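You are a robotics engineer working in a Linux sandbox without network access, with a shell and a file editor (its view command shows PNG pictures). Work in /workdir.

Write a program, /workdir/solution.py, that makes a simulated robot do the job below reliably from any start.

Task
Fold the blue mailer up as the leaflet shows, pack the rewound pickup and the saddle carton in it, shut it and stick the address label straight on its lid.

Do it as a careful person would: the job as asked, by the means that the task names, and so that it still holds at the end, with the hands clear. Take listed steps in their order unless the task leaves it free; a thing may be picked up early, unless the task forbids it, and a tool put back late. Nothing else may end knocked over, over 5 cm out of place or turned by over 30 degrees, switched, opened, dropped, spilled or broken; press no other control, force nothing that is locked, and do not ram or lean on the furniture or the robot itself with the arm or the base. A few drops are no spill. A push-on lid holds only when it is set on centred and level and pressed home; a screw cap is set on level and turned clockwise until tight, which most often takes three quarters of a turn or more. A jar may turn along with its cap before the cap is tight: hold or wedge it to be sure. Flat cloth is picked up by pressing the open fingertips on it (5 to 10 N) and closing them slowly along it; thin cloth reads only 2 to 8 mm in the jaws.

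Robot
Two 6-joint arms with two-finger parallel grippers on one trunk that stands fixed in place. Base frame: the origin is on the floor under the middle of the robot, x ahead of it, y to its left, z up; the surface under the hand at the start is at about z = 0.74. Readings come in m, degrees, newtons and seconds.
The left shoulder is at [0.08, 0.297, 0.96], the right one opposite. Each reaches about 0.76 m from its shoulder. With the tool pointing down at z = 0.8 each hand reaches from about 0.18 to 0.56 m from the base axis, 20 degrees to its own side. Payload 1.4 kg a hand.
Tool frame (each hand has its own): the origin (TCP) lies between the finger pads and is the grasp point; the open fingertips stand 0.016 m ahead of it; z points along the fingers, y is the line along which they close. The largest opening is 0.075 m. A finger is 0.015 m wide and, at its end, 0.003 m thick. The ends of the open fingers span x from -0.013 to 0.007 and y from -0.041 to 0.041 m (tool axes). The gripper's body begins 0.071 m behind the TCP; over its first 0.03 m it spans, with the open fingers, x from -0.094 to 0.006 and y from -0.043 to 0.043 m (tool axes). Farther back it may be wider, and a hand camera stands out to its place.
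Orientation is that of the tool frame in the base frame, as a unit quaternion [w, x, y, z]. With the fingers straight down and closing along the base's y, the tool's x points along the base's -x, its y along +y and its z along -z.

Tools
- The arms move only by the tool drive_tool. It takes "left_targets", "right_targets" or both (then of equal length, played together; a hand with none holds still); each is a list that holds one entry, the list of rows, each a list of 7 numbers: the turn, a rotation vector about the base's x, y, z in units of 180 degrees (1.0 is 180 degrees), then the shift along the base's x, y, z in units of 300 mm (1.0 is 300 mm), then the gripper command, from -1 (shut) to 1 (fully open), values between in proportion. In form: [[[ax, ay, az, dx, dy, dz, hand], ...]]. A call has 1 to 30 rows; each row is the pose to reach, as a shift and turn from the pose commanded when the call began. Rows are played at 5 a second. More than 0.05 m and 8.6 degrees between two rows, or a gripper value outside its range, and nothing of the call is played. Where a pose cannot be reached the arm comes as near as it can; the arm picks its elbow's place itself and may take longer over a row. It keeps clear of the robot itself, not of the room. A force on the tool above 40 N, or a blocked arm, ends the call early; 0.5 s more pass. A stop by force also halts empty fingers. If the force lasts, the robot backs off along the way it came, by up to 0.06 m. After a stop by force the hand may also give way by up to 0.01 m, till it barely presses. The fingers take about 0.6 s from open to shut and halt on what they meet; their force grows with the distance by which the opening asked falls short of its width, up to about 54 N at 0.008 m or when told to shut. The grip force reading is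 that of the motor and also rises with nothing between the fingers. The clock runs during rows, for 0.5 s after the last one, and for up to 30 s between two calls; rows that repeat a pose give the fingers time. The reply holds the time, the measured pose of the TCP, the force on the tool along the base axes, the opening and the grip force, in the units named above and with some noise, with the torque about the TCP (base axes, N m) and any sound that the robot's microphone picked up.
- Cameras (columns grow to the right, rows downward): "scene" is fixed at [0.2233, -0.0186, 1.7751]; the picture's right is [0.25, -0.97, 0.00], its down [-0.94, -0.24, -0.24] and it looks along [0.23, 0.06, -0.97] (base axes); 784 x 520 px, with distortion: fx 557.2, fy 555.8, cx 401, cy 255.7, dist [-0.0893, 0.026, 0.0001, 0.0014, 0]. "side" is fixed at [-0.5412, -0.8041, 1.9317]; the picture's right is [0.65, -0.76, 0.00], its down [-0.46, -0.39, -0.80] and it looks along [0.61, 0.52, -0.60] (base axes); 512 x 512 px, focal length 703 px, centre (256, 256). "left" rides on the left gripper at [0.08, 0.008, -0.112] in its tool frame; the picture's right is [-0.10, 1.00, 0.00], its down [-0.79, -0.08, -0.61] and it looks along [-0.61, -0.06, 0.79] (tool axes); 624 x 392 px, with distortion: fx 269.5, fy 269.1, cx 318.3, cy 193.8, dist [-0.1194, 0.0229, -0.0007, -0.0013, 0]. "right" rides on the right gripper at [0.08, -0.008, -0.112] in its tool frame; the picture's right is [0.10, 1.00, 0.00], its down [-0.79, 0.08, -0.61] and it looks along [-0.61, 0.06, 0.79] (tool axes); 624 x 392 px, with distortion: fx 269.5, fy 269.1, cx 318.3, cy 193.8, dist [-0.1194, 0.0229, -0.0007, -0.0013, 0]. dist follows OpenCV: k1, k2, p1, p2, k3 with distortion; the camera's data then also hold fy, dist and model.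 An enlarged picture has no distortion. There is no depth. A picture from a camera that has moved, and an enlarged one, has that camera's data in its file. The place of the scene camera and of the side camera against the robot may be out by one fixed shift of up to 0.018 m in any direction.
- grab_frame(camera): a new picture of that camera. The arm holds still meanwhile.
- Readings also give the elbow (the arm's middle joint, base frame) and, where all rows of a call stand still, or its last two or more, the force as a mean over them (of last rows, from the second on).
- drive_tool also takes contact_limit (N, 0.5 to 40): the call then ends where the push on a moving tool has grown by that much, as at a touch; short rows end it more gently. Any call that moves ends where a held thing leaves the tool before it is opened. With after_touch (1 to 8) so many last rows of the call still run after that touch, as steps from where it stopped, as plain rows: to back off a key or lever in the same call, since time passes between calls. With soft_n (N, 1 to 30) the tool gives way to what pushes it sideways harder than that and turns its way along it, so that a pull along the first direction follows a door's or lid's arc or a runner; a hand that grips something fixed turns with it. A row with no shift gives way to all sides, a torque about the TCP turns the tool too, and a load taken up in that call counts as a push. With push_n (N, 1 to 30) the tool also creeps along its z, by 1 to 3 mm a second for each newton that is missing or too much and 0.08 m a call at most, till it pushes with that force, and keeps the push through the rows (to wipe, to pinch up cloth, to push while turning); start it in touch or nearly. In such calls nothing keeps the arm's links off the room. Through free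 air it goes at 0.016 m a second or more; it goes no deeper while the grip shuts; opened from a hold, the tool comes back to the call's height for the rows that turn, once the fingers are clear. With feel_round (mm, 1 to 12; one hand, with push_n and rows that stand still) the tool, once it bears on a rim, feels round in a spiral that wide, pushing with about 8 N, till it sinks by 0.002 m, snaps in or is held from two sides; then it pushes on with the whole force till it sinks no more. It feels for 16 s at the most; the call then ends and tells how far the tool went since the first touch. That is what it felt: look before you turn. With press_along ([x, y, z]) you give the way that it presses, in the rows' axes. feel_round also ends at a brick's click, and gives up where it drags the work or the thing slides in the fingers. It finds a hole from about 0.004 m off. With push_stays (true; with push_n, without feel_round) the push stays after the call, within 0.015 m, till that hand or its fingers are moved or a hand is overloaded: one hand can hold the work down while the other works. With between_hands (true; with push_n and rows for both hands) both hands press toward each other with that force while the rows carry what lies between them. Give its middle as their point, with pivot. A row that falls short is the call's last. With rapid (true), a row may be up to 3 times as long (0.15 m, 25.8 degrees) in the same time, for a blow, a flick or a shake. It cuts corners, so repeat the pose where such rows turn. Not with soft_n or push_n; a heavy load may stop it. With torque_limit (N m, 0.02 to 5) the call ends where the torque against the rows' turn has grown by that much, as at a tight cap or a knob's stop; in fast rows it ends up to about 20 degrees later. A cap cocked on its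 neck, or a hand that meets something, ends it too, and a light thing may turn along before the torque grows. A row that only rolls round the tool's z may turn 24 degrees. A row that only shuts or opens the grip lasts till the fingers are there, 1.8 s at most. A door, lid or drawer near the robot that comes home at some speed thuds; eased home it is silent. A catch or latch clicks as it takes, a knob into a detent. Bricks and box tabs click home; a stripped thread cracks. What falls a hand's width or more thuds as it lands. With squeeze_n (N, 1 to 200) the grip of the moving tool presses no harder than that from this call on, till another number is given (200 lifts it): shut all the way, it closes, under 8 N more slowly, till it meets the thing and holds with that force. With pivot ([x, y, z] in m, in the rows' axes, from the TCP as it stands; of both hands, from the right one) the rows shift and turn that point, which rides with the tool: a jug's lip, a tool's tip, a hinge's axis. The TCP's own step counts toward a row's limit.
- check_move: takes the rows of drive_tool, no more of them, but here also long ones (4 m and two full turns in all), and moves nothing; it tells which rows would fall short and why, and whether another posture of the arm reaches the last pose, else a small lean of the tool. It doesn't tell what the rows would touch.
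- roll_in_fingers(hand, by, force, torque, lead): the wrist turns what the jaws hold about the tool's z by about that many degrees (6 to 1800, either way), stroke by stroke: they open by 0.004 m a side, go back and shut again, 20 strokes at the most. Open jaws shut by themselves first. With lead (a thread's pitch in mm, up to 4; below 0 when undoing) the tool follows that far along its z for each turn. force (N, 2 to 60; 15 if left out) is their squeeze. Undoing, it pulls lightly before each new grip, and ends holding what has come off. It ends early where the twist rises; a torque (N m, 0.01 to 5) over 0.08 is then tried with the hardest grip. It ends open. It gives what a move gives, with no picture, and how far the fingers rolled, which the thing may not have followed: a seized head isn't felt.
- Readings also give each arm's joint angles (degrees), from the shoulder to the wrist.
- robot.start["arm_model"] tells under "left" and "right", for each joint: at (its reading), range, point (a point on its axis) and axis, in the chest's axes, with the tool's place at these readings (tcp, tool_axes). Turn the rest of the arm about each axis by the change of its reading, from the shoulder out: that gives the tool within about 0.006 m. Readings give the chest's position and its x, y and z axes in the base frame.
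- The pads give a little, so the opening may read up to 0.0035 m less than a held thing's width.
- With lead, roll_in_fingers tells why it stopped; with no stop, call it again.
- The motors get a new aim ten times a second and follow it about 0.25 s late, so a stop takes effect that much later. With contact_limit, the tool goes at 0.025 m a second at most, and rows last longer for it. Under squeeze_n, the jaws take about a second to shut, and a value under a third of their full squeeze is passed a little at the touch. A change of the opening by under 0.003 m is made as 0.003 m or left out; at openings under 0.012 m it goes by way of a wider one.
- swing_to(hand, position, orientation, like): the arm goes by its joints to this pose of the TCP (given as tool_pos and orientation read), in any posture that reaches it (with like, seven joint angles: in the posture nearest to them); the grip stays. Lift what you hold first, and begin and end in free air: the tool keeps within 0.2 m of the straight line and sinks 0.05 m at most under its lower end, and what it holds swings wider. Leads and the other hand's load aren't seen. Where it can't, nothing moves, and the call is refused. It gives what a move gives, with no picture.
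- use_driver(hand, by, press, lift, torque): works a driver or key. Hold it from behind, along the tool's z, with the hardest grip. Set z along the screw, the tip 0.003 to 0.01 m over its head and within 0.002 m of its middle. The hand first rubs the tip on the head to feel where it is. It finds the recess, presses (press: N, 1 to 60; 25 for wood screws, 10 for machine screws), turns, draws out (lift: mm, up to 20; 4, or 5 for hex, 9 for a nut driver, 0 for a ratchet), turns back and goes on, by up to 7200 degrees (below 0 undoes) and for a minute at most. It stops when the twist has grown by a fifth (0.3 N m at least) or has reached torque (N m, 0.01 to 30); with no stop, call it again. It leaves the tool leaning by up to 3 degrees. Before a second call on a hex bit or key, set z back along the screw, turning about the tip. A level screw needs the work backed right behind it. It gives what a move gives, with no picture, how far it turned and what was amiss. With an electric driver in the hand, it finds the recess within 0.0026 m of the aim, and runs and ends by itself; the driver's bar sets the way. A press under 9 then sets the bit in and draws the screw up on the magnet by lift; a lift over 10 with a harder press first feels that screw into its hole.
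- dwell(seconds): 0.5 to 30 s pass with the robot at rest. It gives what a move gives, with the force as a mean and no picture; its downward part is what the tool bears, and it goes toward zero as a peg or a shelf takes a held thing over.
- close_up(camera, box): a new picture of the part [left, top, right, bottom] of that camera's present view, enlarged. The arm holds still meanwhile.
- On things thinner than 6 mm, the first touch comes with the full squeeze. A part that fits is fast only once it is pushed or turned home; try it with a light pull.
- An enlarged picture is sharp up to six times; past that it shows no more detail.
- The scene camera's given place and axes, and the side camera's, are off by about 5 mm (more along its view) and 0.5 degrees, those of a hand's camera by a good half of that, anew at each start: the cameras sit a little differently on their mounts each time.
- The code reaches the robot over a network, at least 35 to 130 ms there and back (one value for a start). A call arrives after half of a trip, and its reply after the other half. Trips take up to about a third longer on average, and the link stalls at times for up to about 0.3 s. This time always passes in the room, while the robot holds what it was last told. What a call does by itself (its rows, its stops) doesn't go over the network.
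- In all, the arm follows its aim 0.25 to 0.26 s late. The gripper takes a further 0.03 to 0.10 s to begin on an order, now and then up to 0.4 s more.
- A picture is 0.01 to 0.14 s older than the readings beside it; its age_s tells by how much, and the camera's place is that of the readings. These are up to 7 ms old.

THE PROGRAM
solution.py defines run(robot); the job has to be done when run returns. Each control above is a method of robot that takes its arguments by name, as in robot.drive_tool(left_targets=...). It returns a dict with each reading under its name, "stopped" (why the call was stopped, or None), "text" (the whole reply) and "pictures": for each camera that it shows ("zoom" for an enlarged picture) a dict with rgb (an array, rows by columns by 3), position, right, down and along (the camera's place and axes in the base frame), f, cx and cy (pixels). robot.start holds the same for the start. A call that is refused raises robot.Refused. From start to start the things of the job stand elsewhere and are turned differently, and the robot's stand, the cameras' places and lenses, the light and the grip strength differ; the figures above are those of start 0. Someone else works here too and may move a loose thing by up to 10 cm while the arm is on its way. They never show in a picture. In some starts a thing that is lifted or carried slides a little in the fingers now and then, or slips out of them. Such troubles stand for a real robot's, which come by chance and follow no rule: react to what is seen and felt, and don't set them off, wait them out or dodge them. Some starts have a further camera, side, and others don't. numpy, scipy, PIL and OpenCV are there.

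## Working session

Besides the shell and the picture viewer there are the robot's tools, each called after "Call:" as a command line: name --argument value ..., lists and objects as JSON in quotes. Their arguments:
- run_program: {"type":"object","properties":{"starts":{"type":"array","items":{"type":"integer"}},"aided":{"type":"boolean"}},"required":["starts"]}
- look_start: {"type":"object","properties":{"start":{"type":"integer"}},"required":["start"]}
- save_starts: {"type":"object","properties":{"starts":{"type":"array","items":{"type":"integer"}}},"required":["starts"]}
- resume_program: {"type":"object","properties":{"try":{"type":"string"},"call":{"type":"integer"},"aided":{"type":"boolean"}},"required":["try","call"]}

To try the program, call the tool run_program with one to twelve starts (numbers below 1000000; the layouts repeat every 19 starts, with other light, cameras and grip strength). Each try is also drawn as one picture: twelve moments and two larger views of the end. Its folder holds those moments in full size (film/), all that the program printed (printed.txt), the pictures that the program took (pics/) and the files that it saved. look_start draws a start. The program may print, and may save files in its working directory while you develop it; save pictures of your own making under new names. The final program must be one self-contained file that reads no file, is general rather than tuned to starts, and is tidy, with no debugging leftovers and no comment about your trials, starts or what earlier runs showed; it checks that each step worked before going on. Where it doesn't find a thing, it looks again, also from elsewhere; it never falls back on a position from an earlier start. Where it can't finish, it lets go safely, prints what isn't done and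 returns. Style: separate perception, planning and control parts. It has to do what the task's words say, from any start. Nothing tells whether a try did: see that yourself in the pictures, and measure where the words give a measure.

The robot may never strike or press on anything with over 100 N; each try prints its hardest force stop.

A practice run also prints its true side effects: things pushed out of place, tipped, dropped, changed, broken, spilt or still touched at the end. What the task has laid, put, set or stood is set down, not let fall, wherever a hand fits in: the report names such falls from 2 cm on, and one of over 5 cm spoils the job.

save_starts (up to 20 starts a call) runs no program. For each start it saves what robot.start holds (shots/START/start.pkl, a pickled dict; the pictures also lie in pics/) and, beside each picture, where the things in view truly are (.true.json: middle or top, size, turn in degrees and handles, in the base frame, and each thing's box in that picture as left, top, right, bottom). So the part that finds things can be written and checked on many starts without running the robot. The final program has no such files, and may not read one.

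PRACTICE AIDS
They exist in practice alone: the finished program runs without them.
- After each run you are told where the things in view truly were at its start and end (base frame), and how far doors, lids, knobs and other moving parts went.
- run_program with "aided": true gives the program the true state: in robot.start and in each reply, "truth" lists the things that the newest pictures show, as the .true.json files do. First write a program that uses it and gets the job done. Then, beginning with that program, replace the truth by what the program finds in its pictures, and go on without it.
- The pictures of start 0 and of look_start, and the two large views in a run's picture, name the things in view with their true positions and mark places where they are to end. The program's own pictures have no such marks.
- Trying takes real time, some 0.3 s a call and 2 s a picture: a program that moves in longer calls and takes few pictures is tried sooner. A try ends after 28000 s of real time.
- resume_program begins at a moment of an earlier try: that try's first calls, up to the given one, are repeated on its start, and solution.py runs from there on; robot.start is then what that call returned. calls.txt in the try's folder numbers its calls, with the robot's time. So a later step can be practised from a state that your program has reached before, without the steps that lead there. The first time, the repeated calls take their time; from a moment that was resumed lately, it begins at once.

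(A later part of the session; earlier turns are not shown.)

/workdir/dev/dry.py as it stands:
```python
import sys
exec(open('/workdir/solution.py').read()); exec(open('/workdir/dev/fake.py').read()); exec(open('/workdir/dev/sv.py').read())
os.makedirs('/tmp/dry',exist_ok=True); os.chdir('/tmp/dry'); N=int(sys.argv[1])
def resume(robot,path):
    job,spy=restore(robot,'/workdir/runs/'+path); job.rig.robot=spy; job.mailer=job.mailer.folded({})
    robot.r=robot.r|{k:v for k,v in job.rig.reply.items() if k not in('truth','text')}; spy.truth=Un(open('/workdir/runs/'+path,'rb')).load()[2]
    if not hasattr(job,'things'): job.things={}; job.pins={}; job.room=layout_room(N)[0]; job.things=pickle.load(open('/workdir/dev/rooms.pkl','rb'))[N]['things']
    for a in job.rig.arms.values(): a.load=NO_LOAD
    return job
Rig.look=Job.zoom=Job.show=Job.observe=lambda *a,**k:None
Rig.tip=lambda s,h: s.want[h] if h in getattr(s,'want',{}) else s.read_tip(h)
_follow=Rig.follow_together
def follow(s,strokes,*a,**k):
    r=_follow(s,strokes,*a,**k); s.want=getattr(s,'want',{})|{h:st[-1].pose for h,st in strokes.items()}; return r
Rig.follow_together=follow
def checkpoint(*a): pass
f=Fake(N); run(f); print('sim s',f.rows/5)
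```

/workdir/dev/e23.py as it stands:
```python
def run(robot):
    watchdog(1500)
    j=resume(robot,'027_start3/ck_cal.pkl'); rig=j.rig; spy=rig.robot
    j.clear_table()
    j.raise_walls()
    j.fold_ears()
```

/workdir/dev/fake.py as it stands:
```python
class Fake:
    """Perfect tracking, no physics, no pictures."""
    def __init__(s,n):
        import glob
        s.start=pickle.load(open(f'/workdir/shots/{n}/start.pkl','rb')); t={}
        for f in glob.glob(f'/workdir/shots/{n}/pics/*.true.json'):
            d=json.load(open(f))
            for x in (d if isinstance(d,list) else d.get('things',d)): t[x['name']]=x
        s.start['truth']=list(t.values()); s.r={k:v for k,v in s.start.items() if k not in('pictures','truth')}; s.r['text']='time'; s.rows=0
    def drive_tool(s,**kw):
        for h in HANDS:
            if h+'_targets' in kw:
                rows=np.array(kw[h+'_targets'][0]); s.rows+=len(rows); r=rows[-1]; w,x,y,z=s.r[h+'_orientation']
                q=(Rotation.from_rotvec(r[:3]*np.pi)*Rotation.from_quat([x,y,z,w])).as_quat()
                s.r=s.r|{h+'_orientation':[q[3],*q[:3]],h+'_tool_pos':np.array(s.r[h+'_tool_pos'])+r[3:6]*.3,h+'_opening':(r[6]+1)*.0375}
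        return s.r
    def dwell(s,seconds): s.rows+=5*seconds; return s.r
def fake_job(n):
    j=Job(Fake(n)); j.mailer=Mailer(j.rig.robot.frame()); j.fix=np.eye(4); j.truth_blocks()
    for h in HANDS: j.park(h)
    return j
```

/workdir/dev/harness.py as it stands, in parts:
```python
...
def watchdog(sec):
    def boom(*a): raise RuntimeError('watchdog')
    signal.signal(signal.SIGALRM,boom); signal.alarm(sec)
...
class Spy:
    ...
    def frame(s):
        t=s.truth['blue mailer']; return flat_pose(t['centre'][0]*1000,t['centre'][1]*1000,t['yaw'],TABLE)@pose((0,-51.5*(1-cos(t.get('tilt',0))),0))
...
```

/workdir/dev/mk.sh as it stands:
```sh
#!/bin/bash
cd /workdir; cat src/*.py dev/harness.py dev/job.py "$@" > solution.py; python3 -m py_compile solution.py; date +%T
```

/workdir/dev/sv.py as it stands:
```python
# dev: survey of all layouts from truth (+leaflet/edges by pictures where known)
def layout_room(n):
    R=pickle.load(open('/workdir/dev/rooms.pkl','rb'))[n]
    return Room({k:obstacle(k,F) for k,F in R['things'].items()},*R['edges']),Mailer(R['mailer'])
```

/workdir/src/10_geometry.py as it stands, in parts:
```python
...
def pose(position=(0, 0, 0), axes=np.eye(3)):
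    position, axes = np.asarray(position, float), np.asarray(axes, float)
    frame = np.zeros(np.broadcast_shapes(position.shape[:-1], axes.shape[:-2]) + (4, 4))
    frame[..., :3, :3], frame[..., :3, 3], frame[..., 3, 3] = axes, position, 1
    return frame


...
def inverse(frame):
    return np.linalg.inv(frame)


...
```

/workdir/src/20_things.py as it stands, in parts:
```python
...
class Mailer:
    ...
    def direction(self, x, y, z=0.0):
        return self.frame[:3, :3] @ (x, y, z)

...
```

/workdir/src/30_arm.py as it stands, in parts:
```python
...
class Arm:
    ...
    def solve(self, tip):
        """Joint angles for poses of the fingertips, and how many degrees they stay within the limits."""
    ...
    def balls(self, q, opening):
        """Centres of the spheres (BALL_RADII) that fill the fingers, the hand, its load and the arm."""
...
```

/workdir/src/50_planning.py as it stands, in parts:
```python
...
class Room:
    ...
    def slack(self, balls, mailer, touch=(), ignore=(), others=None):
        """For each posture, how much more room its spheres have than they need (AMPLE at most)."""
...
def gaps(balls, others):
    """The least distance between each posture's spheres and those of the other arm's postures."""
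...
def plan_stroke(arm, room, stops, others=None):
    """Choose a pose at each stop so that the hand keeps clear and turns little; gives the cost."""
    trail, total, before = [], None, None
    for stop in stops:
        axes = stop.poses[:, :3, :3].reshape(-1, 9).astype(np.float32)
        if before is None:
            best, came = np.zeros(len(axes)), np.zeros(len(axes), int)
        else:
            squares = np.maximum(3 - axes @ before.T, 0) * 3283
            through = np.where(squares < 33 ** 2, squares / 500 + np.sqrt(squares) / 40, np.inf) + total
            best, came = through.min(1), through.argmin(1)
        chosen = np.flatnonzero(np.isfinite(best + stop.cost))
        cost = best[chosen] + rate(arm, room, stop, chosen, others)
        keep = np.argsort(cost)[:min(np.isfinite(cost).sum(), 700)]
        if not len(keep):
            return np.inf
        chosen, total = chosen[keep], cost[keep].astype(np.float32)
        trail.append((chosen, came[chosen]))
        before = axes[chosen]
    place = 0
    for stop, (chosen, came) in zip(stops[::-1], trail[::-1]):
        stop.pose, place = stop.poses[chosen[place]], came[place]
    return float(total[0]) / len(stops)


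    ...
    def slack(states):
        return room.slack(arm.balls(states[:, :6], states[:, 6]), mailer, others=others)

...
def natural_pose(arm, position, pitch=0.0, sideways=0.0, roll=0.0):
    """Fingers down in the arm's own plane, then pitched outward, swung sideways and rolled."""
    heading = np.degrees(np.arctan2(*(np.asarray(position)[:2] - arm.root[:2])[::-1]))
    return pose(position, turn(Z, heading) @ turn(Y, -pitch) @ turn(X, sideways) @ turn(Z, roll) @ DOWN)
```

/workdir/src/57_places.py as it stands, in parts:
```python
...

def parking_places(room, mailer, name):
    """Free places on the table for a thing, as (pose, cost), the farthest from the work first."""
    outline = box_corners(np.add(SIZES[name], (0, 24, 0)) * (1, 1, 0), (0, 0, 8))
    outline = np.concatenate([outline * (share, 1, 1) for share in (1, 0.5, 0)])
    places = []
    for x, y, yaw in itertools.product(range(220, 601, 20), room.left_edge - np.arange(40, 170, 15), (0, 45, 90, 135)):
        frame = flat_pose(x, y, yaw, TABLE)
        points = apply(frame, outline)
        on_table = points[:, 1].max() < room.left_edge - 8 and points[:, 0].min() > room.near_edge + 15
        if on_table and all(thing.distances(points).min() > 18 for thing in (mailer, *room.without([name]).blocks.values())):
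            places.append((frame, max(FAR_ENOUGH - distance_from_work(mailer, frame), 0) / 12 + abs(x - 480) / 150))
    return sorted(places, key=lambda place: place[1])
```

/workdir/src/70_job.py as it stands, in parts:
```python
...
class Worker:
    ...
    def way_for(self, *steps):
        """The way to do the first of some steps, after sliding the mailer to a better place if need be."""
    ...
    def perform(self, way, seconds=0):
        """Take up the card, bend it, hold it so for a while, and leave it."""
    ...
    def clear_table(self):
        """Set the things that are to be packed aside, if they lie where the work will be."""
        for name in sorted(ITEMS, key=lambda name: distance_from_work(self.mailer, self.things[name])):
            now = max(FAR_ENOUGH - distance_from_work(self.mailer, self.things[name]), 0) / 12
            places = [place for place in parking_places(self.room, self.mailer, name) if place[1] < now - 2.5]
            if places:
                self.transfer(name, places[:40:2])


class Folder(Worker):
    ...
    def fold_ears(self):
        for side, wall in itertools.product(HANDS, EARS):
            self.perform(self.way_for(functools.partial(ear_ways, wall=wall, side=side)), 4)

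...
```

```bash
cd /workdir && cat src/40_perception.py
```

```text
# ======================================================================================
# Perception: pictures, the flat blank, calibration
# ======================================================================================

WORK_AREA = np.array([400, -50, TABLE])


class View:
    """A picture with the camera that took it."""

    def __init__(self, picture):
        self.rgb = np.asarray(picture["rgb"])
        left, _, right = np.linalg.svd(np.c_[picture["right"], picture["down"], picture["along"]])
        self.given = pose(1000 * np.asarray(picture["position"]), left @ right)
        self.frame = self.given
        self.focal = np.array([picture["f"], picture.get("fy", picture["f"])], float)
        self.centre = np.array([picture["cx"], picture["cy"]], float) - 0.5
        self.dist = np.array(picture.get("dist", np.zeros(5)), float)
        self.size = np.array(self.rgb.shape[1::-1])
        self.hand = self.motor = None
        self.smooth = cv2.GaussianBlur(self.rgb.astype(np.float32), (0, 0), 0.8) + 6
        self.blue = (self.smooth[..., 2] - self.smooth[..., 0]) / (self.smooth[..., 2] + self.smooth[..., 0])

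    def colours(self):
        """Which pixels show each of the colours that matter, judged against the table's own colour."""
        rows, columns = np.nonzero(self.blue[::8, ::8] < -0.15)
        nearest = np.argsort(np.linalg.norm(self.on_level(8 * np.c_[columns, rows], TABLE) - WORK_AREA, axis=1))[:400]
        table = np.median(self.smooth[8 * rows[nearest], 8 * columns[nearest]], 0) if len(rows) > 9 else (140, 105, 68)
        red, green, blue = np.moveaxis(np.log(self.smooth / table), -1, 0)
        green, blue = green - red, blue - red
        colours = {"table": (np.abs(green) < 0.07) & (np.abs(blue) < 0.2) & (red > -0.65),
                   "blue": green > 0.5,
                   "white": (red > 0.05) & (blue > 0.4) & (green < 0.5),
                   "dark": (green < 0.5) & ((red < -0.75) | ((red < -0.3) & (blue > 0.35))),
                   "yellow": (green > 0.03) & (blue < -0.33)}
        colours |= {"print": colours["dark"] | colours["yellow"], "paper": (blue > 0.4) & ~colours["dark"]}
        return {name: mask.astype(np.float32) for name, mask in colours.items()}

    def project(self, points, frame=None):
        """Pixels of points in the room; those far outside the lens's field come out off the picture."""
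        frame = self.frame if frame is None else frame
        local = (np.asarray(points, float) - frame[:3, 3]) @ frame[:3, :3]
        depth = np.maximum(local[..., 2], 1.0)
        x, y = local[..., 0] / depth, local[..., 1] / depth
        r2 = np.minimum(x * x + y * y, 3.2)
        k1, k2, p1, p2, k3 = self.dist
        radial = 1 + k1 * r2 + k2 * r2 ** 2 + k3 * r2 ** 3
        near = r2 < 3.2
        bent = np.stack([x * radial + near * (2 * p1 * x * y + p2 * (r2 + 2 * x * x)),
                         y * radial + near * (p1 * (r2 + 2 * y * y) + 2 * p2 * x * y)], -1)
        return bent * self.focal + self.centre

    def rays(self, pixels):
        if not len(pixels):
            return np.zeros((0, 3))
        matrix = np.array([[self.focal[0], 0, self.centre[0]], [0, self.focal[1], self.centre[1]], [0, 0, 1]])
        stop = (cv2.TERM_CRITERIA_COUNT, 20, 0)
        flat = cv2.undistortPointsIter(np.asarray(pixels, float).reshape(-1, 1, 2), matrix, self.dist, None, None, stop)
        return unit(np.c_[flat[:, 0], np.ones(len(flat))] @ self.frame[:3, :3].T)

    def on_level(self, pixels, height):
        rays = self.rays(pixels)
        return self.frame[:3, 3] + rays * ((height - self.frame[2, 3]) / rays[:, 2:])

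    def shows(self, points, margin=0):
        pixels = self.project(points)
        return ((pixels >= margin) & (pixels < self.size - margin)).all(-1)

    def top_view(self, image, plane, reach, step):
        """The image laid onto a plane: rows along its Y, columns along its X, from -reach to reach."""
        line = np.arange(-reach, reach + 0.1 * step, step)
        grid = np.stack([*np.meshgrid(line, line), np.zeros((len(line),) * 2)], -1)
        return sample(image, self.project(apply(plane, grid)))


def sample(image, pixels):
    pixels = np.clip(pixels, -9, 9999).astype(np.float32)
    return cv2.remap(image, pixels[..., 0], pixels[..., 1], cv2.INTER_LINEAR,
                     borderMode=cv2.BORDER_CONSTANT, borderValue=(np.nan,) * 4)


def outline_marks(step):
    """Points along the panels' edges: (panel, point in the flat blank, outward direction, is it a cut edge)."""
    marks = []
    flat = Mailer(np.eye(4))
    for name, panel in PANELS.items():
        for a, b in zip(panel.outline, np.roll(panel.outline, -1, 0)):
            length = np.linalg.norm(b - a)
            if length < 6:
                continue
            along = (b - a) / length
            outward = np.array([along[1], -along[0], 0])
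            count = max(1, int((length - 4) / step))
            for s in 2 + (np.arange(count) + 0.5) * (length - 4) / count:
                point = np.array([*(a + along * s), CARD / 2])
                marks.append((name, point, outward, flat.distances(point[None] + 4 * outward)[0] > 2))
    return marks


BLANK_EDGE = np.array([(point, outward) for _, point, outward, cut in outline_marks(5) if cut])


def box_corners(size, middle=(0, 0, 0)):
    return np.array(list(itertools.product((-0.5, 0.5), repeat=3))) * size + middle


FIGURES = {
    "blank": [("blue", np.c_[panel.outline, np.full(len(panel.outline), CARD)]) for panel in PANELS.values()],
    "pickup": [("dark", box_corners(SIZES["pickup"], (0, 0, 8)))],
    "carton": [("print", box_corners(SIZES["carton"], (0, 0, 8.5))), ("yellow", box_corners((60, 14, 0), (0, 0, 17)))],
    "feeder": [("dark", box_corners(SIZES["feeder"], (0, 0, 37.5))), ("white", box_corners(SIZES["label"], LABEL_ON_FEEDER))],
    "leaflet": [("paper", box_corners((430, 50, 0), (0, 25, 0)) @ turn(X, LEAFLET_SLOPE).T)],
}


def search_figure(view, name, near, reach, yaws, step=3.0):
    """The pose on the table at which a thing's colours best match a picture, and the share that matches."""
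    figure, eye, near = FIGURES[name], view.frame[:3, 3], np.asarray(near)[:2]

    def shadow(points, yaw):
        rays = apply(flat_pose(*near, yaw, TABLE), points) - eye
        return (eye + rays * (TABLE - eye[2]) / rays[:, 2:])[:, :2] - near

    shadows = [[shadow(points, yaw) for _, points in figure] for yaw in yaws]
    half = int(max(np.abs(part).max() for parts in shadows for part in parts) / step + 14 / step) + 1
    reach = step * int(reach / step)
    names = sorted({colour for colour, _ in figure})
    seen = {colour: np.nan_to_num(view.top_view(view.colours[colour], pose((*near, TABLE)), reach + half * step, step))
            for colour in names + ["table"]}
    evidence = [seen[colour] - seen["table"] for colour in names] + [seen["table"] - np.max([seen[c] for c in names], 0)]
    best = (-np.inf, None)
    for yaw, parts in zip(yaws, shadows):
        paint = np.zeros((2 * half + 1,) * 2, np.uint8)
        for (colour, _), part in zip(figure, parts):
            corners = np.round((part / step + half) * 16).astype(np.int32)
            cv2.fillConvexPoly(paint, cv2.convexHull(corners), names.index(colour) + 1, shift=4)
        paint[(cv2.dilate(paint, np.ones((2 * int(9 / step) + 1,) * 2)) > 0) & (paint == 0)] = len(evidence)
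        scores = sum(cv2.matchTemplate(image, (paint == i + 1).astype(np.float32), cv2.TM_CCORR) for i, image in enumerate(evidence))
        _, score, _, (column, row) = cv2.minMaxLoc(scores / np.count_nonzero(paint))
        if score > best[0]:
            best = (score, flat_pose(near[0] + column * step - reach, near[1] + row * step - reach, yaw, TABLE))
    return best[1], best[0]


def find_figure(view, name, near, reach, yaws):
    """Search for a thing, then settle its pose finely; None if nothing in the picture is like it."""
    frame, score = search_figure(view, name, near, reach, yaws)
    for reach, yaws, step in ((21, np.arange(-8, 9, 2), 1.5), (4, np.arange(-2, 2.1, 0.5), 0.7)):
        frame, score = search_figure(view, name, frame[:2, 3], reach, yaw_of(frame) + yaws, step)
    return frame if score > 0.4 else None


def table_edges(view):
    """How near to the robot (x) and how far to the left (y) the table is seen to reach."""
    line = np.arange(-600, 601, 2.5)
    top = np.nan_to_num(view.top_view(view.colours["table"] + view.colours["blue"], pose(WORK_AREA), 600, 2.5))
    along_y, along_x = top[:, np.abs(line) < 140].mean(1), top[np.abs(line) < 260].mean(0)
    return WORK_AREA[0] + line[np.argmax(along_x > 0.6)], WORK_AREA[1] + line[::-1][np.argmax(along_y[::-1] > 0.6)]


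def edge_normals(view, points, outward, along, frame=None):
    """Pixels of edge points and the directions across the edge in the picture."""
    pixels = view.project(points, frame)
    tangent = unit(view.project(points + along, frame) - pixels + 1e-9)
    normals = np.stack([tangent[:, 1], -tangent[:, 0]], -1)
    flip = ((view.project(points + outward, frame) - pixels) * normals).sum(-1) < 0
    return pixels, np.where(flip[:, None], -normals, normals)


def blank_edges(view, blank, frame, reach):
    """Where the flat blank's edges show in a picture: their points on the blank, pixels and normals."""
    local, outward = BLANK_EDGE[:, 0].copy(), BLANK_EDGE[:, 1] @ blank[:3, :3].T
    facing = ((frame[:3, 3] - apply(blank, local)) * outward).sum(-1) > 0
    local[:, 2] = np.where(facing, 0, CARD)
    pixels, normals = edge_normals(view, apply(blank, local), outward, np.cross(outward, Z), frame)
    steps = np.arange(-reach - 3, reach + 3.1, 0.5)
    blue = sample(view.blue, pixels[:, None] + normals[:, None] * steps[:, None])
    fall = np.where((blue[:, :-12] > 0.12) & (blue[:, 12:] < -0.12), blue[:, 4:-8] - blue[:, 8:-4], 0)
    window = np.clip(fall.argmax(1)[:, None] + np.arange(-3, 4), 0, fall.shape[1] - 1)
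    weights = np.take_along_axis(fall, window, 1) ** 2 + 1e-9
    found = pixels + normals * ((steps[6:-6][window] * weights).sum(1) / weights.sum(1))[:, None]
    seen = fall.max(1) > 0.1
    return local[seen], found[seen], normals[seen]


def edge_errors(view, edges, blank, frame):
    local, found, normals = edges
    return ((view.project(apply(blank, local), frame) - found) * normals).sum(-1)


def fit_camera(view, blank, frame):
    """Move a camera until the blank's outline matches its picture; gives the pose and the edges."""
    scale = np.array([20, 20, 20, 4, 4, 4.0])
    about_blank = pose(blank[:3, 3])
    x = np.zeros(6)

    def moved(x):
        return about_blank @ small_motion(x) @ inverse(about_blank) @ frame

    for reach in (24, 14, 8, 4, 3):
        edges = blank_edges(view, blank, moved(x), reach)
        x = least_squares(lambda x: np.r_[edge_errors(view, edges, blank, moved(x)), x / scale], x,
                          loss="soft_l1", f_scale=max(0.5, reach / 10), x_scale=scale).x
    good = np.abs(edge_errors(view, edges, blank, moved(x))) < 1.5
    return moved(x), tuple(part[good] for part in edges)


def read_blank(view, near, reach, yaws):
    """Find the flat blank in a picture: its pose as that camera has it, and its edges; or None."""
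    rough, score = search_figure(view, "blank", near, reach, yaws)
    if score < 0.15:
        return None
    frame, edges = fit_camera(view, rough, view.frame)
    if len(edges[0]) < 45:
        return None
    seen = view.frame @ inverse(frame) @ rough
    return flat_pose(seen[0, 3], seen[1, 3], yaw_of(seen), TABLE), edges


def open_fingertips(view):
    """The apexes of the open fingers in their hand's picture: (point in the hand's frame, pixel) of those seen."""
    found = []
    for side in (-1, 1):
        apex = np.array([5.6, side * 39.7, 0])
        top, inside = view.project([apex, (3, side * 43, -25)], view.mount)
        offsets = np.stack(np.meshgrid(np.arange(-20, 20, 0.25), np.arange(-20, 45, 0.25)), -1)
        patch = sample(view.smooth, top + offsets)
        column, row = np.clip(4 * (inside - top + 20), 6, (153, 253)).astype(int)
        finger = np.median(patch[row - 6:row + 6, column - 6:column + 6], (0, 1))
        behind = np.median(patch[:25], (0, 1)) - finger
        if np.linalg.norm(behind) < 40 or patch[:25].std((0, 1)).max() > 12:
            continue
        labels = cv2.connectedComponents(((patch - finger) @ behind < 0.5 * behind @ behind).astype(np.uint8))[1]
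        rows, columns = np.nonzero(labels == labels[row, column])
        if labels[row, column] and rows.min() > 25:
            found.append((apex, top + np.array([columns[rows < rows.min() + 6].mean(), rows.min()]) / 4 - 20))
    return found


class Calibration:
    """What the readings and the cameras' data are off by, found from pictures of the flat blank."""

    def __init__(self, arms):
        self.arms = arms
        self.mounts = {camera: np.zeros(6) for camera in (*HANDS, "scene")}
        self.sightings = []
        self.fingertips = {hand: [] for hand in HANDS}

    def camera_frame(self, view, zero_error=None, mount=None):
        if view.hand is None:
            mount = self.mounts["scene"] if mount is None else mount
            return view.given @ small_motion(mount)
        arm = self.arms[view.hand]
        zero_error = arm.zero_error if zero_error is None else zero_error
        mount = self.mounts[view.hand] if mount is None else mount
        return arm.forward(view.motor + zero_error + view.sag) @ view.mount @ small_motion(mount)

    def solve(self, blank):
        """Fit the joints' zero errors, the cameras' mounts and the blank's pose; gives that pose."""
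        spread = np.r_[[1.5] * 12, ([2.5] * 3 + [0.3] * 3) * 2, [11] * 3, [0.5] * 3, 30, 30, 5]

        def unpack(x):
            zero = {"left": np.radians(x[:6]), "right": np.radians(x[6:12]), None: None}
            mounts = {"left": x[12:18], "right": x[18:24], None: x[24:30]}
            return zero, mounts, blank @ flat_pose(*x[30:], 0)

        def errors(x):
            zero, mounts, frame = unpack(x)
            parts = [x / spread]
            for view, edges in self.sightings:
                camera = self.camera_frame(view, zero[view.hand], mounts[view.hand])
                parts.append(edge_errors(view, edges, frame, camera) * 3 / np.sqrt(len(edges[0])))
            for hand in HANDS:
                for view, point, pixel in self.fingertips[hand]:
                    camera = view.mount @ small_motion(mounts[hand])
                    parts.append(view.project(point, camera) - pixel)
            return np.concatenate(parts)

        zero, mounts, frame = unpack(least_squares(errors, np.zeros(33), x_scale=spread, loss="soft_l1", max_nfev=20).x)
        for hand in HANDS:
            self.arms[hand].zero_error, self.mounts[hand] = zero[hand], mounts[hand]
        self.mounts["scene"] = mounts[None]
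        return frame
```

```bash
cd /workdir && python3 - <<'EOF'
import re
p='src/57_places.py'; s=open(p).read()
s=s.replace('''def parking_places(room, mailer, name):
    """Free places on the table for a thing, as (pose, cost), the farthest from the work first."""''','''def parking_places(arm, room, mailer, name):
    """Free places on the table for a thing within an arm's reach, as (pose, cost), the farthest from the work first."""''')
s=s.replace('''        if on_table and all(''','''        in_reach = arm.solve(natural_pose(arm, frame[:3, 3], 12))[1] > 9
        if on_table and in_reach and all(''')
open(p,'w').write(s)
p='src/70_job.py'; s=open(p).read()
s=s.replace("parking_places(self.room, self.mailer, name)","parking_places(self.rig.arms[\"left\"], self.room, self.mailer, name)")
open(p,'w').write(s)
EOF
dev/mk.sh dev/e23.py && time python3 dev/dry.py 3 2>&1 | cut -c1-220 | tail -50
```

```text
23:22:16
l ['pickup', 16, 180] 12 inf
l ['pickup', 0, 180] 12 inf
l ['pickup', 16, 180] 12 inf
l ['pickup', -16, 180] 12 inf
l ['pickup', 0, 180] 12 inf
l ['pickup', 16, 180] 12 inf
l ['pickup', -16, 180] 12 inf
l ['pickup', 0, 180] 12 inf
Traceback (most recent call last):
  File "/workdir/dev/dry.py", line 17, in <module>
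    f=Fake(N); run(f); print('sim s',f.rows/5)
               ~~~^^^
  File "<string>", line 1847, in run
  File "<string>", line 1665, in clear_table
  File "<string>", line 1772, in transfer
  File "<string>", line 1643, in transfer
  File "<string>", line 1764, in choose
  File "<string>", line 1573, in choose
Trouble: no way to reach the card
real	0m2.266s
user	0m2.373s
sys	0m0.062s
```

```bash
cd /workdir && python3 - <<'EOF'
p='src/50_planning.py'; s=open(p).read()
s=s.replace("through = np.where(squares < 33 ** 2, squares / 500","through = np.where((squares < 33 ** 2) | (squares.size == 1), squares / 500")
open(p,'w').write(s)
EOF
dev/mk.sh dev/e23.py && time python3 dev/dry.py 3 2>&1 | cut -c1-220 | tail -50
```

```text
23:22:28
way left transfer_stroke['pickup',16,180] 0s 16@-168c-168 16@-114c-114
moved pickup [290. 150.] 126 -> [580. 190.] 180
way left transfer_stroke['carton',-16,0] 0s 16@-73c-73 16@-114c-114
moved carton [476. 147.] 41 -> [560. 115.] 0
way left pry_stroke['leftbackear',(-127.5,76),42,0,-1] 0s 7@180c-90
way left raise_stroke['back','left',100,(109,88),45,31,-1] 0s 15@142c-92 38@143c-102 46@160c-114 46@-162c-121 59@179c-178 63@163c-135
way left tip_stroke[-45] 0s 12@-90c113
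way right strokes[] 0s 30@-90c0 20@-90c0 0@86c-0 10@81c-9 10@64c-26 14@-124c-34
way left front_stroke[-22] 0s 12@-90c180
way left regrip_stroke['back','left',143,(111,85),12,55,1] 0s 39@155c20 35@-177c-2 43@-146c-18 60@-131c-29 40@-152c-14 36@166c7
way left ear_stroke['front','left'] 0s 36@-150c-28 24@180c-24
way left ear_stroke['back','left'] 0s 36@-170c-28 36@-150c-28 36@-130c-26 36@-150c-28
way right ear_stroke['front','right'] 0s 36@-10c-152 24@-0c-156
way right ear_stroke['back','right'] 0s 36@30c-159 36@10c-155 36@-10c-152 36@-30c-152 36@-50c-154 36@-30c-152
sim s 243.8
real	0m26.089s
user	0m45.014s
sys	0m0.208s
```

Call:
resume_program --try "027_start3" --call 34 --aided true

```text
start 3: the program crashed; ended at 207 s after 49 calls; force stops 0; side effects: ret box is still touched; picture: runs/045_start3/film.png
truly, at the start (base frame, m): blue mailer middle [0.355, -0.138, 0.741], turned -66.0 degrees; rewound pickup middle [0.29, 0.15, 0.748], turned 126.0 degrees; blue mailer inside top [0.358, -0.136, 0.743], turned -66.0 degrees; saddle carton middle [0.476, 0.147, 0.748], turned 41.0 degrees; address label middle [0.341, -0.446, 0.815], turned -94.0 degrees; blue mailer right front ear middle [0.325, -0.263, 0.741], turned to -0.0 degrees (shut 90.0, open 0.0); blue mailer front wall middle [0.282, -0.171, 0.741], turned to 0.0 degrees (shut 90.0, open 0.0); blue mailer right outer wall middle [0.401, -0.24, 0.741], turned to -0.0 degrees (shut 90.0, open 0.0); blue mailer right wall top middle [0.414, -0.27, 0.741], turned to -0.0 degrees (shut 90.0, open 0.0); blue mailer right inner wall middle [0.427, -0.298, 0.741], turned to -0.0 degrees (shut 90.0, open 0.0); label feeder middle [0.383, -0.45, 0.777], turned -94.0 degrees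; blue mailer right back ear middle [0.469, -0.198, 0.741], turned to 0.0 degrees (shut 90.0, open 0.0); blue mailer left front ear middle [0.241, -0.077, 0.741], turned to -0.0 degrees (shut 90.0, open 0.0); blue mailer back wall middle [0.428, -0.104, 0.741], turned to -0.0 degrees (shut 90.0, open 0.0); blue mailer left outer wall middle [0.309, -0.035, 0.741], turned to -0.0 degrees (shut 90.0, open 0.0); blue mailer left wall top middle [0.295, -0.006, 0.741], turned to -0.0 degrees (shut 90.0, open 0.0)
truly, at the end (base frame, m): blue mailer middle [0.363, -0.064, 0.741], turned -90.0 degrees; rewound pickup middle [0.571, 0.193, 0.748], turned 179.0 degrees; blue mailer inside top [0.367, -0.064, 0.743], turned -90.0 degrees; saddle carton middle [0.557, 0.12, 0.748], turned 0.0 degrees; address label middle [0.341, -0.446, 0.815], turned -94.0 degrees; blue mailer back wall middle [0.434, -0.065, 0.763], turned to 49.0 degrees (shut 90.0, open 0.0); blue mailer front wall middle [0.294, -0.064, 0.764], turned to 51.3 degrees (shut 90.0, open 0.0); blue mailer right back ear middle [0.432, -0.167, 0.762], turned to 0.1 degrees (shut 90.0, open 0.0); blue mailer right outer wall middle [0.362, -0.177, 0.742], turned to 0.4 degrees (shut 90.0, open 0.0); blue mailer left back ear middle [0.433, 0.038, 0.763], turned to 2.8 degrees (shut 90.0, open 0.0); blue mailer lid middle [0.486, -0.065, 0.823], turned to -0.2 degrees (shut 90.0, open 0.0); blue mailer left outer wall middle [0.364, 0.048, 0.742], turned to 0.2 degrees (shut 90.0, open 0.0); blue mailer right front ear middle [0.294, -0.166, 0.763], turned to 0.4 degrees (shut 90.0, open 0.0); blue mailer left front ear middle [0.295, 0.039, 0.763], turned to 0.0 degrees (shut 90.0, open 0.0); blue mailer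 right wall top middle [0.362, -0.209, 0.742], turned to -0.0 degrees (shut 90.0, open 0.0); blue mailer right lid wing middle [0.485, -0.158, 0.823], turned to 0.1 degrees (shut 90.0, open 0.0)
truly, parts that move: blue mailer right front ear turns from 90 (shut) to 0 (open) degrees: -0 at the start, -0 to 0.4 on the way, 0.4 at the end; blue mailer front wall turns from 90 (shut) to 0 (open) degrees: 0 at the start, 0 to 98 on the way, 51.3 at the end; blue mailer right outer wall turns from 90 (shut) to 0 (open) degrees: -0 at the start, -0 to 0.6 on the way, 0.4 at the end; blue mailer right wall top turns from 90 (shut) to 0 (open) degrees: -0 at the start, -0 to -0 on the way, -0 at the end; blue mailer right inner wall turns from 90 (shut) to 0 (open) degrees: -0 at the start, -0 to -0 on the way, -0 at the end; blue mailer right back ear turns from 90 (shut) to 0 (open) degrees: 0 at the start, 0 to 0.1 on the way, 0.1 at the end; blue mailer left front ear turns from 90 (shut) to 0 (open) degrees: -0 at the start, -0 to -0 on the way, 0 at the end; blue mailer back wall turns from 90 (shut) to 0 (open) degrees: -0 at the start, -0 to 98.2 on the way, 49 at the end
-2]y2t0 back=98/100 lbe=-6/20
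[66] 7/7 l[-145,84,50] e[2,2,-2] F[1,1,-1] o25.6 M[-2,-2]y2t0 back=52/55 lbe=3/20
  moved [-2.1 -2.3] 2.0
[67] seen back=52 lbe=3
CK 67 67
way right tip_stroke[45] 0s 0@-180c180
[71] seen back=52 lbe=3
[72] 2/2 r[45,103,66] e[0,-1,0] F[-1,-3,1] o0.0 M[0,0]y-0t0 
[73] 3/3 r[45,134,12] e[0,-1,2] F[0,-2,0] o0.0 M[0,2]y-0t49 
[74] 1/1 r[44,133,23] e[-1,-3,-4] F[0,1,-1] o0.0 M[0,2]y-0t49 
  moved [-0.2  2.4] -0.0
[75] seen base=49 back=49 lbe=3
CK 75 75
way right strokes[] 0s 30@-90c-0 20@-90c-0 0@146c-0 10@83c-7 10@70c-20 14@-116c-26
[77] seen base=49 back=49 lbe=3
[78] 4/4 r[31,-37,113] e[-1,4,4] F[-1,-2,2] o2.5 M[0,-2]y-0t50 front=9/0
[79] 8/8 r[-55,-16,40] e[4,3,0] F[1,-1,4] o2.5 M[-60,38]y-26t0 front=98/100
[80] 3/3 r[33,-85,58] e[1,0,-2] F[0,0,-1] o50.0 M[5,6]y0t0 front=51/49 back=49/52
  moved [4.8 6.3] 0.4
[81] seen front=51 back=49 lbe=3
CK 81 81
way left front_stroke[-22] 0s 12@-90c-180 24@-90c-180
[83] pin 12@-0c-0  r[3,26,0] e[3,-4,-4] F[-1,1,21] o0.0 M[0,0]y0t0 
Traceback (most recent call last):
  File "solution.py", line 1848, in run
    j.raise_walls()
    ~~~~~~~~~~~~~^^
  File "solution.py", line 1674, in raise_walls
    self.perform(self.way_for(front_ways, overfold_ways), 15)
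    ~~~~~~~~~~~~^^^^^^^^^^^^^^^^^^^^^^^^^^^^^^^^^^^^^^^^^^^^^
  File "solution.py", line 1790, in perform
    Worker.perform(s,way,seconds); checkpoint(s,s.rig,str(s.rig.robot.n))
    ~~~~~~~~~~~~~~^^^^^^^^^^^^^^^
  File "solution.py", line 1629, in perform
    self.approach(hand, sum(self.choose([way], None if slides else self.pinning(hand))[1], []))
    ~~~~~~~~~~~~~^^^^^^^^^^^^^^^^^^^^^^^^^^^^^^^^^^^^^^^^^^^^^^^^^^^^^^^^^^^^^^^^^^^^^^^^^^^^^^
  File "solution.py", line 1609, in approach
    self.go(hand, stops[0].pose, stops[0].opening)
    ~~~~~~~^^^^^^^^^^^^^^^^^^^^^^^^^^^^^^^^^^^^^^^
  File "solution.py", line 1530, in go
    return rig.follow(hand, plan_route(rig.arms[hand], self.room, self.mailer, start, (goal, opening), rig.balls(OTHER[hand])))
                            ~~~~~~~~~~^^^^^^^^^^^^^^^^^^^^^^^^^^^^^^^^^^^^^^^^^^^^^^^^^^^^^^^^^^^^^^^^^^^^^^^^^^^^^^^^^^^^^^^^
  File "solution.py", line 838, in plan_route
    raise Trouble(f"no free way for the {arm.name} arm")
<run_path>.Trouble: no free way for the left arm
```

```bash
cd /workdir && cut -c1-200 runs/045_start3/printed.txt | head -50; cat > dev/e24.py <<'EOF'
def run(robot):
    watchdog(1500)
    j=resume(robot,'045_start3/ck_81.pkl'); rig=j.rig; spy=rig.robot
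    j.perform(j.way_for(front_ways, overfold_ways), 15)
    j.perform(j.way_for(overfold_ways), 15)
    j.fold_ears()
EOF
dev/mk.sh dev/e24.py && time python3 dev/dry.py 3 2>&1 | cut -c1-220 | tail -30
```

```text
way left transfer_stroke['pickup',16,180] 0s 16@-169c-169 16@-114c-114
[37] 4/4 l[-288,60,6] e[1,1,1] F[0,0,1] o18.4 M[0,0]y-0t0 
[38] 1/1 l[-293,56,47] e[-4,-3,-3] F[-2,-1,-1] o18.4 M[0,0]y-0t0 
[40] 3/3 l[-214,337,5] e[1,-3,1] F[0,0,-2] o18.4 M[0,0]y-0t0 
[41] 3/3 l[-215,339,75] e[0,-2,-5] F[0,1,0] o24.1 M[0,0]y-0t0 
moved pickup [292.8 148.4] 126 -> [580.  197.5] 180
CK 41 41
way left transfer_stroke['carton',-16,0] 0s 16@-74c-74 16@-114c-114
[43] 4/4 l[-211,230,8] e[0,2,3] F[-2,-2,1] o42.8 M[0,0]y-0t0 
[44] 1/1 l[-213,226,44] e[-2,-1,-6] F[0,0,-2] o42.8 M[0,0]y-0t0 
[46] 3/3 l[-154,291,7] e[1,0,3] F[-1,-2,0] o42.8 M[0,0]y-0t0 
[47] 3/3 l[-155,289,74] e[-1,-2,-6] F[-1,1,-1] o51.8 M[0,0]y-0t0 
moved carton [478.8 147.8] 40 -> [560.  122.5] 0
CK 47 47
way left pry_stroke['leftbackear',(-127.5,76),42,0,-1] 0s 7@180c-90
[49] pin 0@-180c-135  r[13,9,0] e[3,-1,-3] F[0,1,20] o0.0 M[0,0]y-0t0 
[51] seen 
[52] 4/4 l[-102,77,1] e[-2,1,-2] F[-9,-1,1] o43.6 M[0,0]y-0t0 
[53] 5/5 l[-97,76,24] e[-6,0,-7] F[-7,-1,0] o43.6 M[0,0]y-0t0 lbe=29/42
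[54] 1/1 l[-103,76,38] e[-1,0,-3] F[0,-1,0] o42.8 M[0,0]y-0t0 lbe=10/19
[55] seen lbe=10
CK 55 55
way left raise_stroke['back','left',100,(109,88),45,31,-1] 0s 15@142c-92 38@143c-102 46@160c-114 46@-162c-121 59@179c-178 63@163c-135
[59] pin 24@-90c-180  r[11,-3,-3] e[1,-13,-6] F[-1,-2,22] o0.0 M[0,-1]y-0t0 
[61] seen lbe=10
[63] 10/10 l[-103,82,21] e[-3,-6,-1] F[-2,-3,2] o2.2 M[0,-1]y-0t0 lbe=46/45
[64] 8/8 l[-114,48,27] e[-6,0,-11] F[5,2,-3] o2.2 M[-2,-2]y2t0 back=98/100 lbe=-6/20
[66] 7/7 l[-145,84,50] e[2,2,-2] F[1,1,-1] o25.6 M[-2,-2]y2t0 back=52/55 lbe=3/20
  moved [-2.1 -2.3] 2.0
[67] seen back=52 lbe=3
CK 67 67
way right tip_stroke[45] 0s 0@-180c180
[71] seen back=52 lbe=3
[72] 2/2 r[45,103,66] e[0,-1,0] F[-1,-3,1] o0.0 M[0,0]y-0t0 
[73] 3/3 r[45,134,12] e[0,-1,2] F[0,-2,0] o0.0 M[0,2]y-0t49 
[74] 1/1 r[44,133,23] e[-1,-3,-4] F[0,1,-1] o0.0 M[0,2]y-0t49 
  moved [-0.2  2.4] -0.0
[75] seen base=49 back=49 lbe=3
CK 75 75
way right strokes[] 0s 30@-90c-0 20@-90c-0 0@146c-0 10@83c-7 10@70c-20 14@-116c-26
[77] seen base=49 back=49 lbe=3
[78] 4/4 r[31,-37,113] e[-1,4,4] F[-1,-2,2] o2.5 M[0,-2]y-0t50 front=9/0
[79] 8/8 r[-55,-16,40] e[4,3,0] F[1,-1,4] o2.5 M[-60,38]y-26t0 front=98/100
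[80] 3/3 r[33,-85,58] e[1,0,-2] F[0,0,-1] o50.0 M[5,6]y0t0 front=51/49 back=49/52
  moved [4.8 6.3] 0.4
[81] seen front=51 back=49 lbe=3
CK 81 81
way left front_stroke[-22] 0s 12@-90c-180 24@-90c-180
[83] pin 12@-0c-0  r[3,26,0] e[3,-4,-4] F[-1,1,21] o0.0 M[0,0]y0t0 
Traceback (most recent call last):
23:25:10
way left front_stroke[-22] 0s 12@-90c-180 24@-90c-180
Traceback (most recent call last):
  File "/workdir/dev/dry.py", line 17, in <module>
    f=Fake(N); run(f); print('sim s',f.rows/5)
               ~~~^^^
  File "<string>", line 1847, in run
  File "<string>", line 1790, in perform
  File "<string>", line 1629, in perform
  File "<string>", line 1609, in approach
  File "<string>", line 1530, in go
  File "<string>", line 838, in plan_route
Trouble: no free way for the left arm
real	0m5.989s
user	0m10.846s
sys	0m0.231s
```

View /workdir/runs/045_start3/film.png

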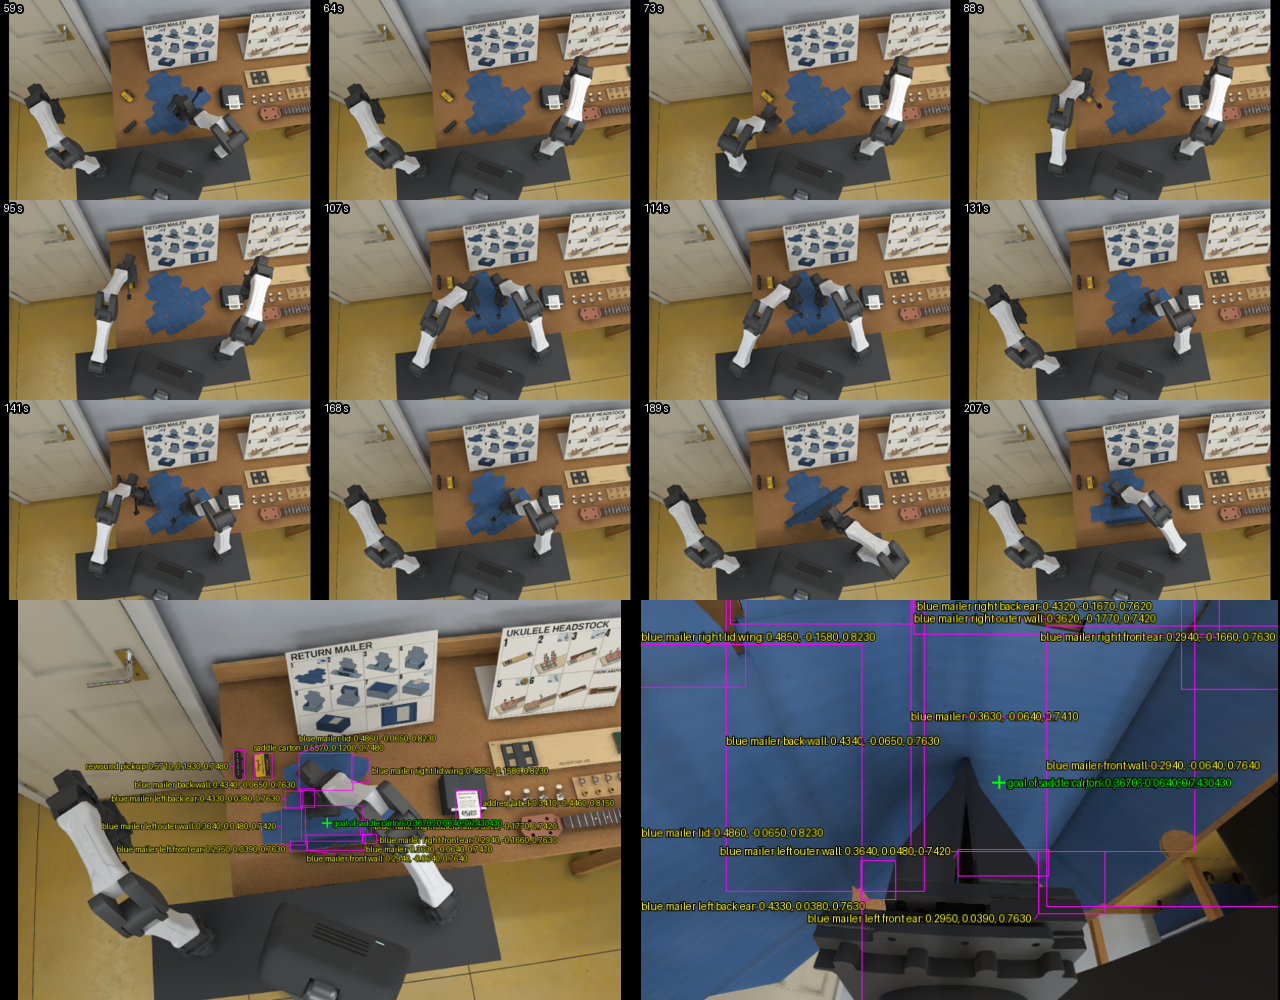

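```bash
cd /workdir && cat > dev/e24d.py <<'EOF'
_pr=plan_route
def plan_route(arm,room,mailer,start,goal,others):
    try: return _pr(arm,room,mailer,start,goal,others)
    except Trouble:
        I=inverse(mailer.frame); print('goal',(I@goal[0]).round(2), goal[1])
        for name,(tip,o) in (('start',start),('goal',goal)):
            for d in (0,10,20,40,80):
              for wn,way in (('back',-tip[:3,2]),('up',Z),('-Y',mailer.direction(0,-1)),('side',arm.mirror*Y)):
                T=pose(way*d)@tip; q,js=arm.solve(T); b=arm.balls(q[None],o)
                print(name,d,wn,'js',js.round(0),'room',room.slack(b,mailer).round(1),'gap',gaps(b,others).round(1)) if name=='goal' else None
        raise
EOF
dev/mk.sh dev/e24.py dev/e24d.py && time python3 dev/dry.py 3 2>&1 | cut -c1-220 | head -30
```

```text
23:25:27
way left front_stroke[-22] 0s 12@-90c-180 24@-90c-180
goal [[ -1.    0.    0.  -22. ]
 [ -0.    1.    0.2 -98.3]
 [  0.    0.2  -1.   22.7]
 [  0.    0.    0.    1. ]] 0.0
goal 0 back js 49.0 room [4.1] gap [41.5]
goal 0 up js 49.0 room [4.1] gap [41.5]
goal 0 -Y js 49.0 room [4.1] gap [41.5]
goal 0 side js 49.0 room [4.1] gap [41.5]
goal 10 back js 47.0 room [6.5] gap [35.9]
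goal 10 up js 47.0 room [4.4] gap [34.2]
goal 10 -Y js 49.0 room [12.9] gap [49.]
goal 10 side js 50.0 room [4.1] gap [39.5]
goal 20 back js 46.0 room [8.9] gap [31.]
goal 20 up js 45.0 room [4.7] gap [27.3]
goal 20 -Y js 49.0 room [2.9] gap [49.3]
goal 20 side js 52.0 room [4.] gap [36.8]
goal 40 back js 42.0 room [13.1] gap [23.8]
goal 40 up js 42.0 room [13.1] gap [15.5]
goal 40 -Y js 50.0 room [-17.1] gap [42.5]
goal 40 side js 55.0 room [3.8] gap [34.3]
goal 80 back js 35.0 room [13.1] gap [2.2]
goal 80 up js 34.0 room [13.1] gap [-10.5]
goal 80 -Y js 50.0 room [-44.2] gap [30.9]
goal 80 side js 60.0 room [3.6] gap [41.5]
Traceback (most recent call last):
  File "/workdir/dev/dry.py", line 17, in <module>
    f=Fake(N); run(f); print('sim s',f.rows/5)
               ~~~^^^
  File "<string>", line 1847, in run
real	0m5.766s
user	0m10.551s
sys	0m0.218s
```

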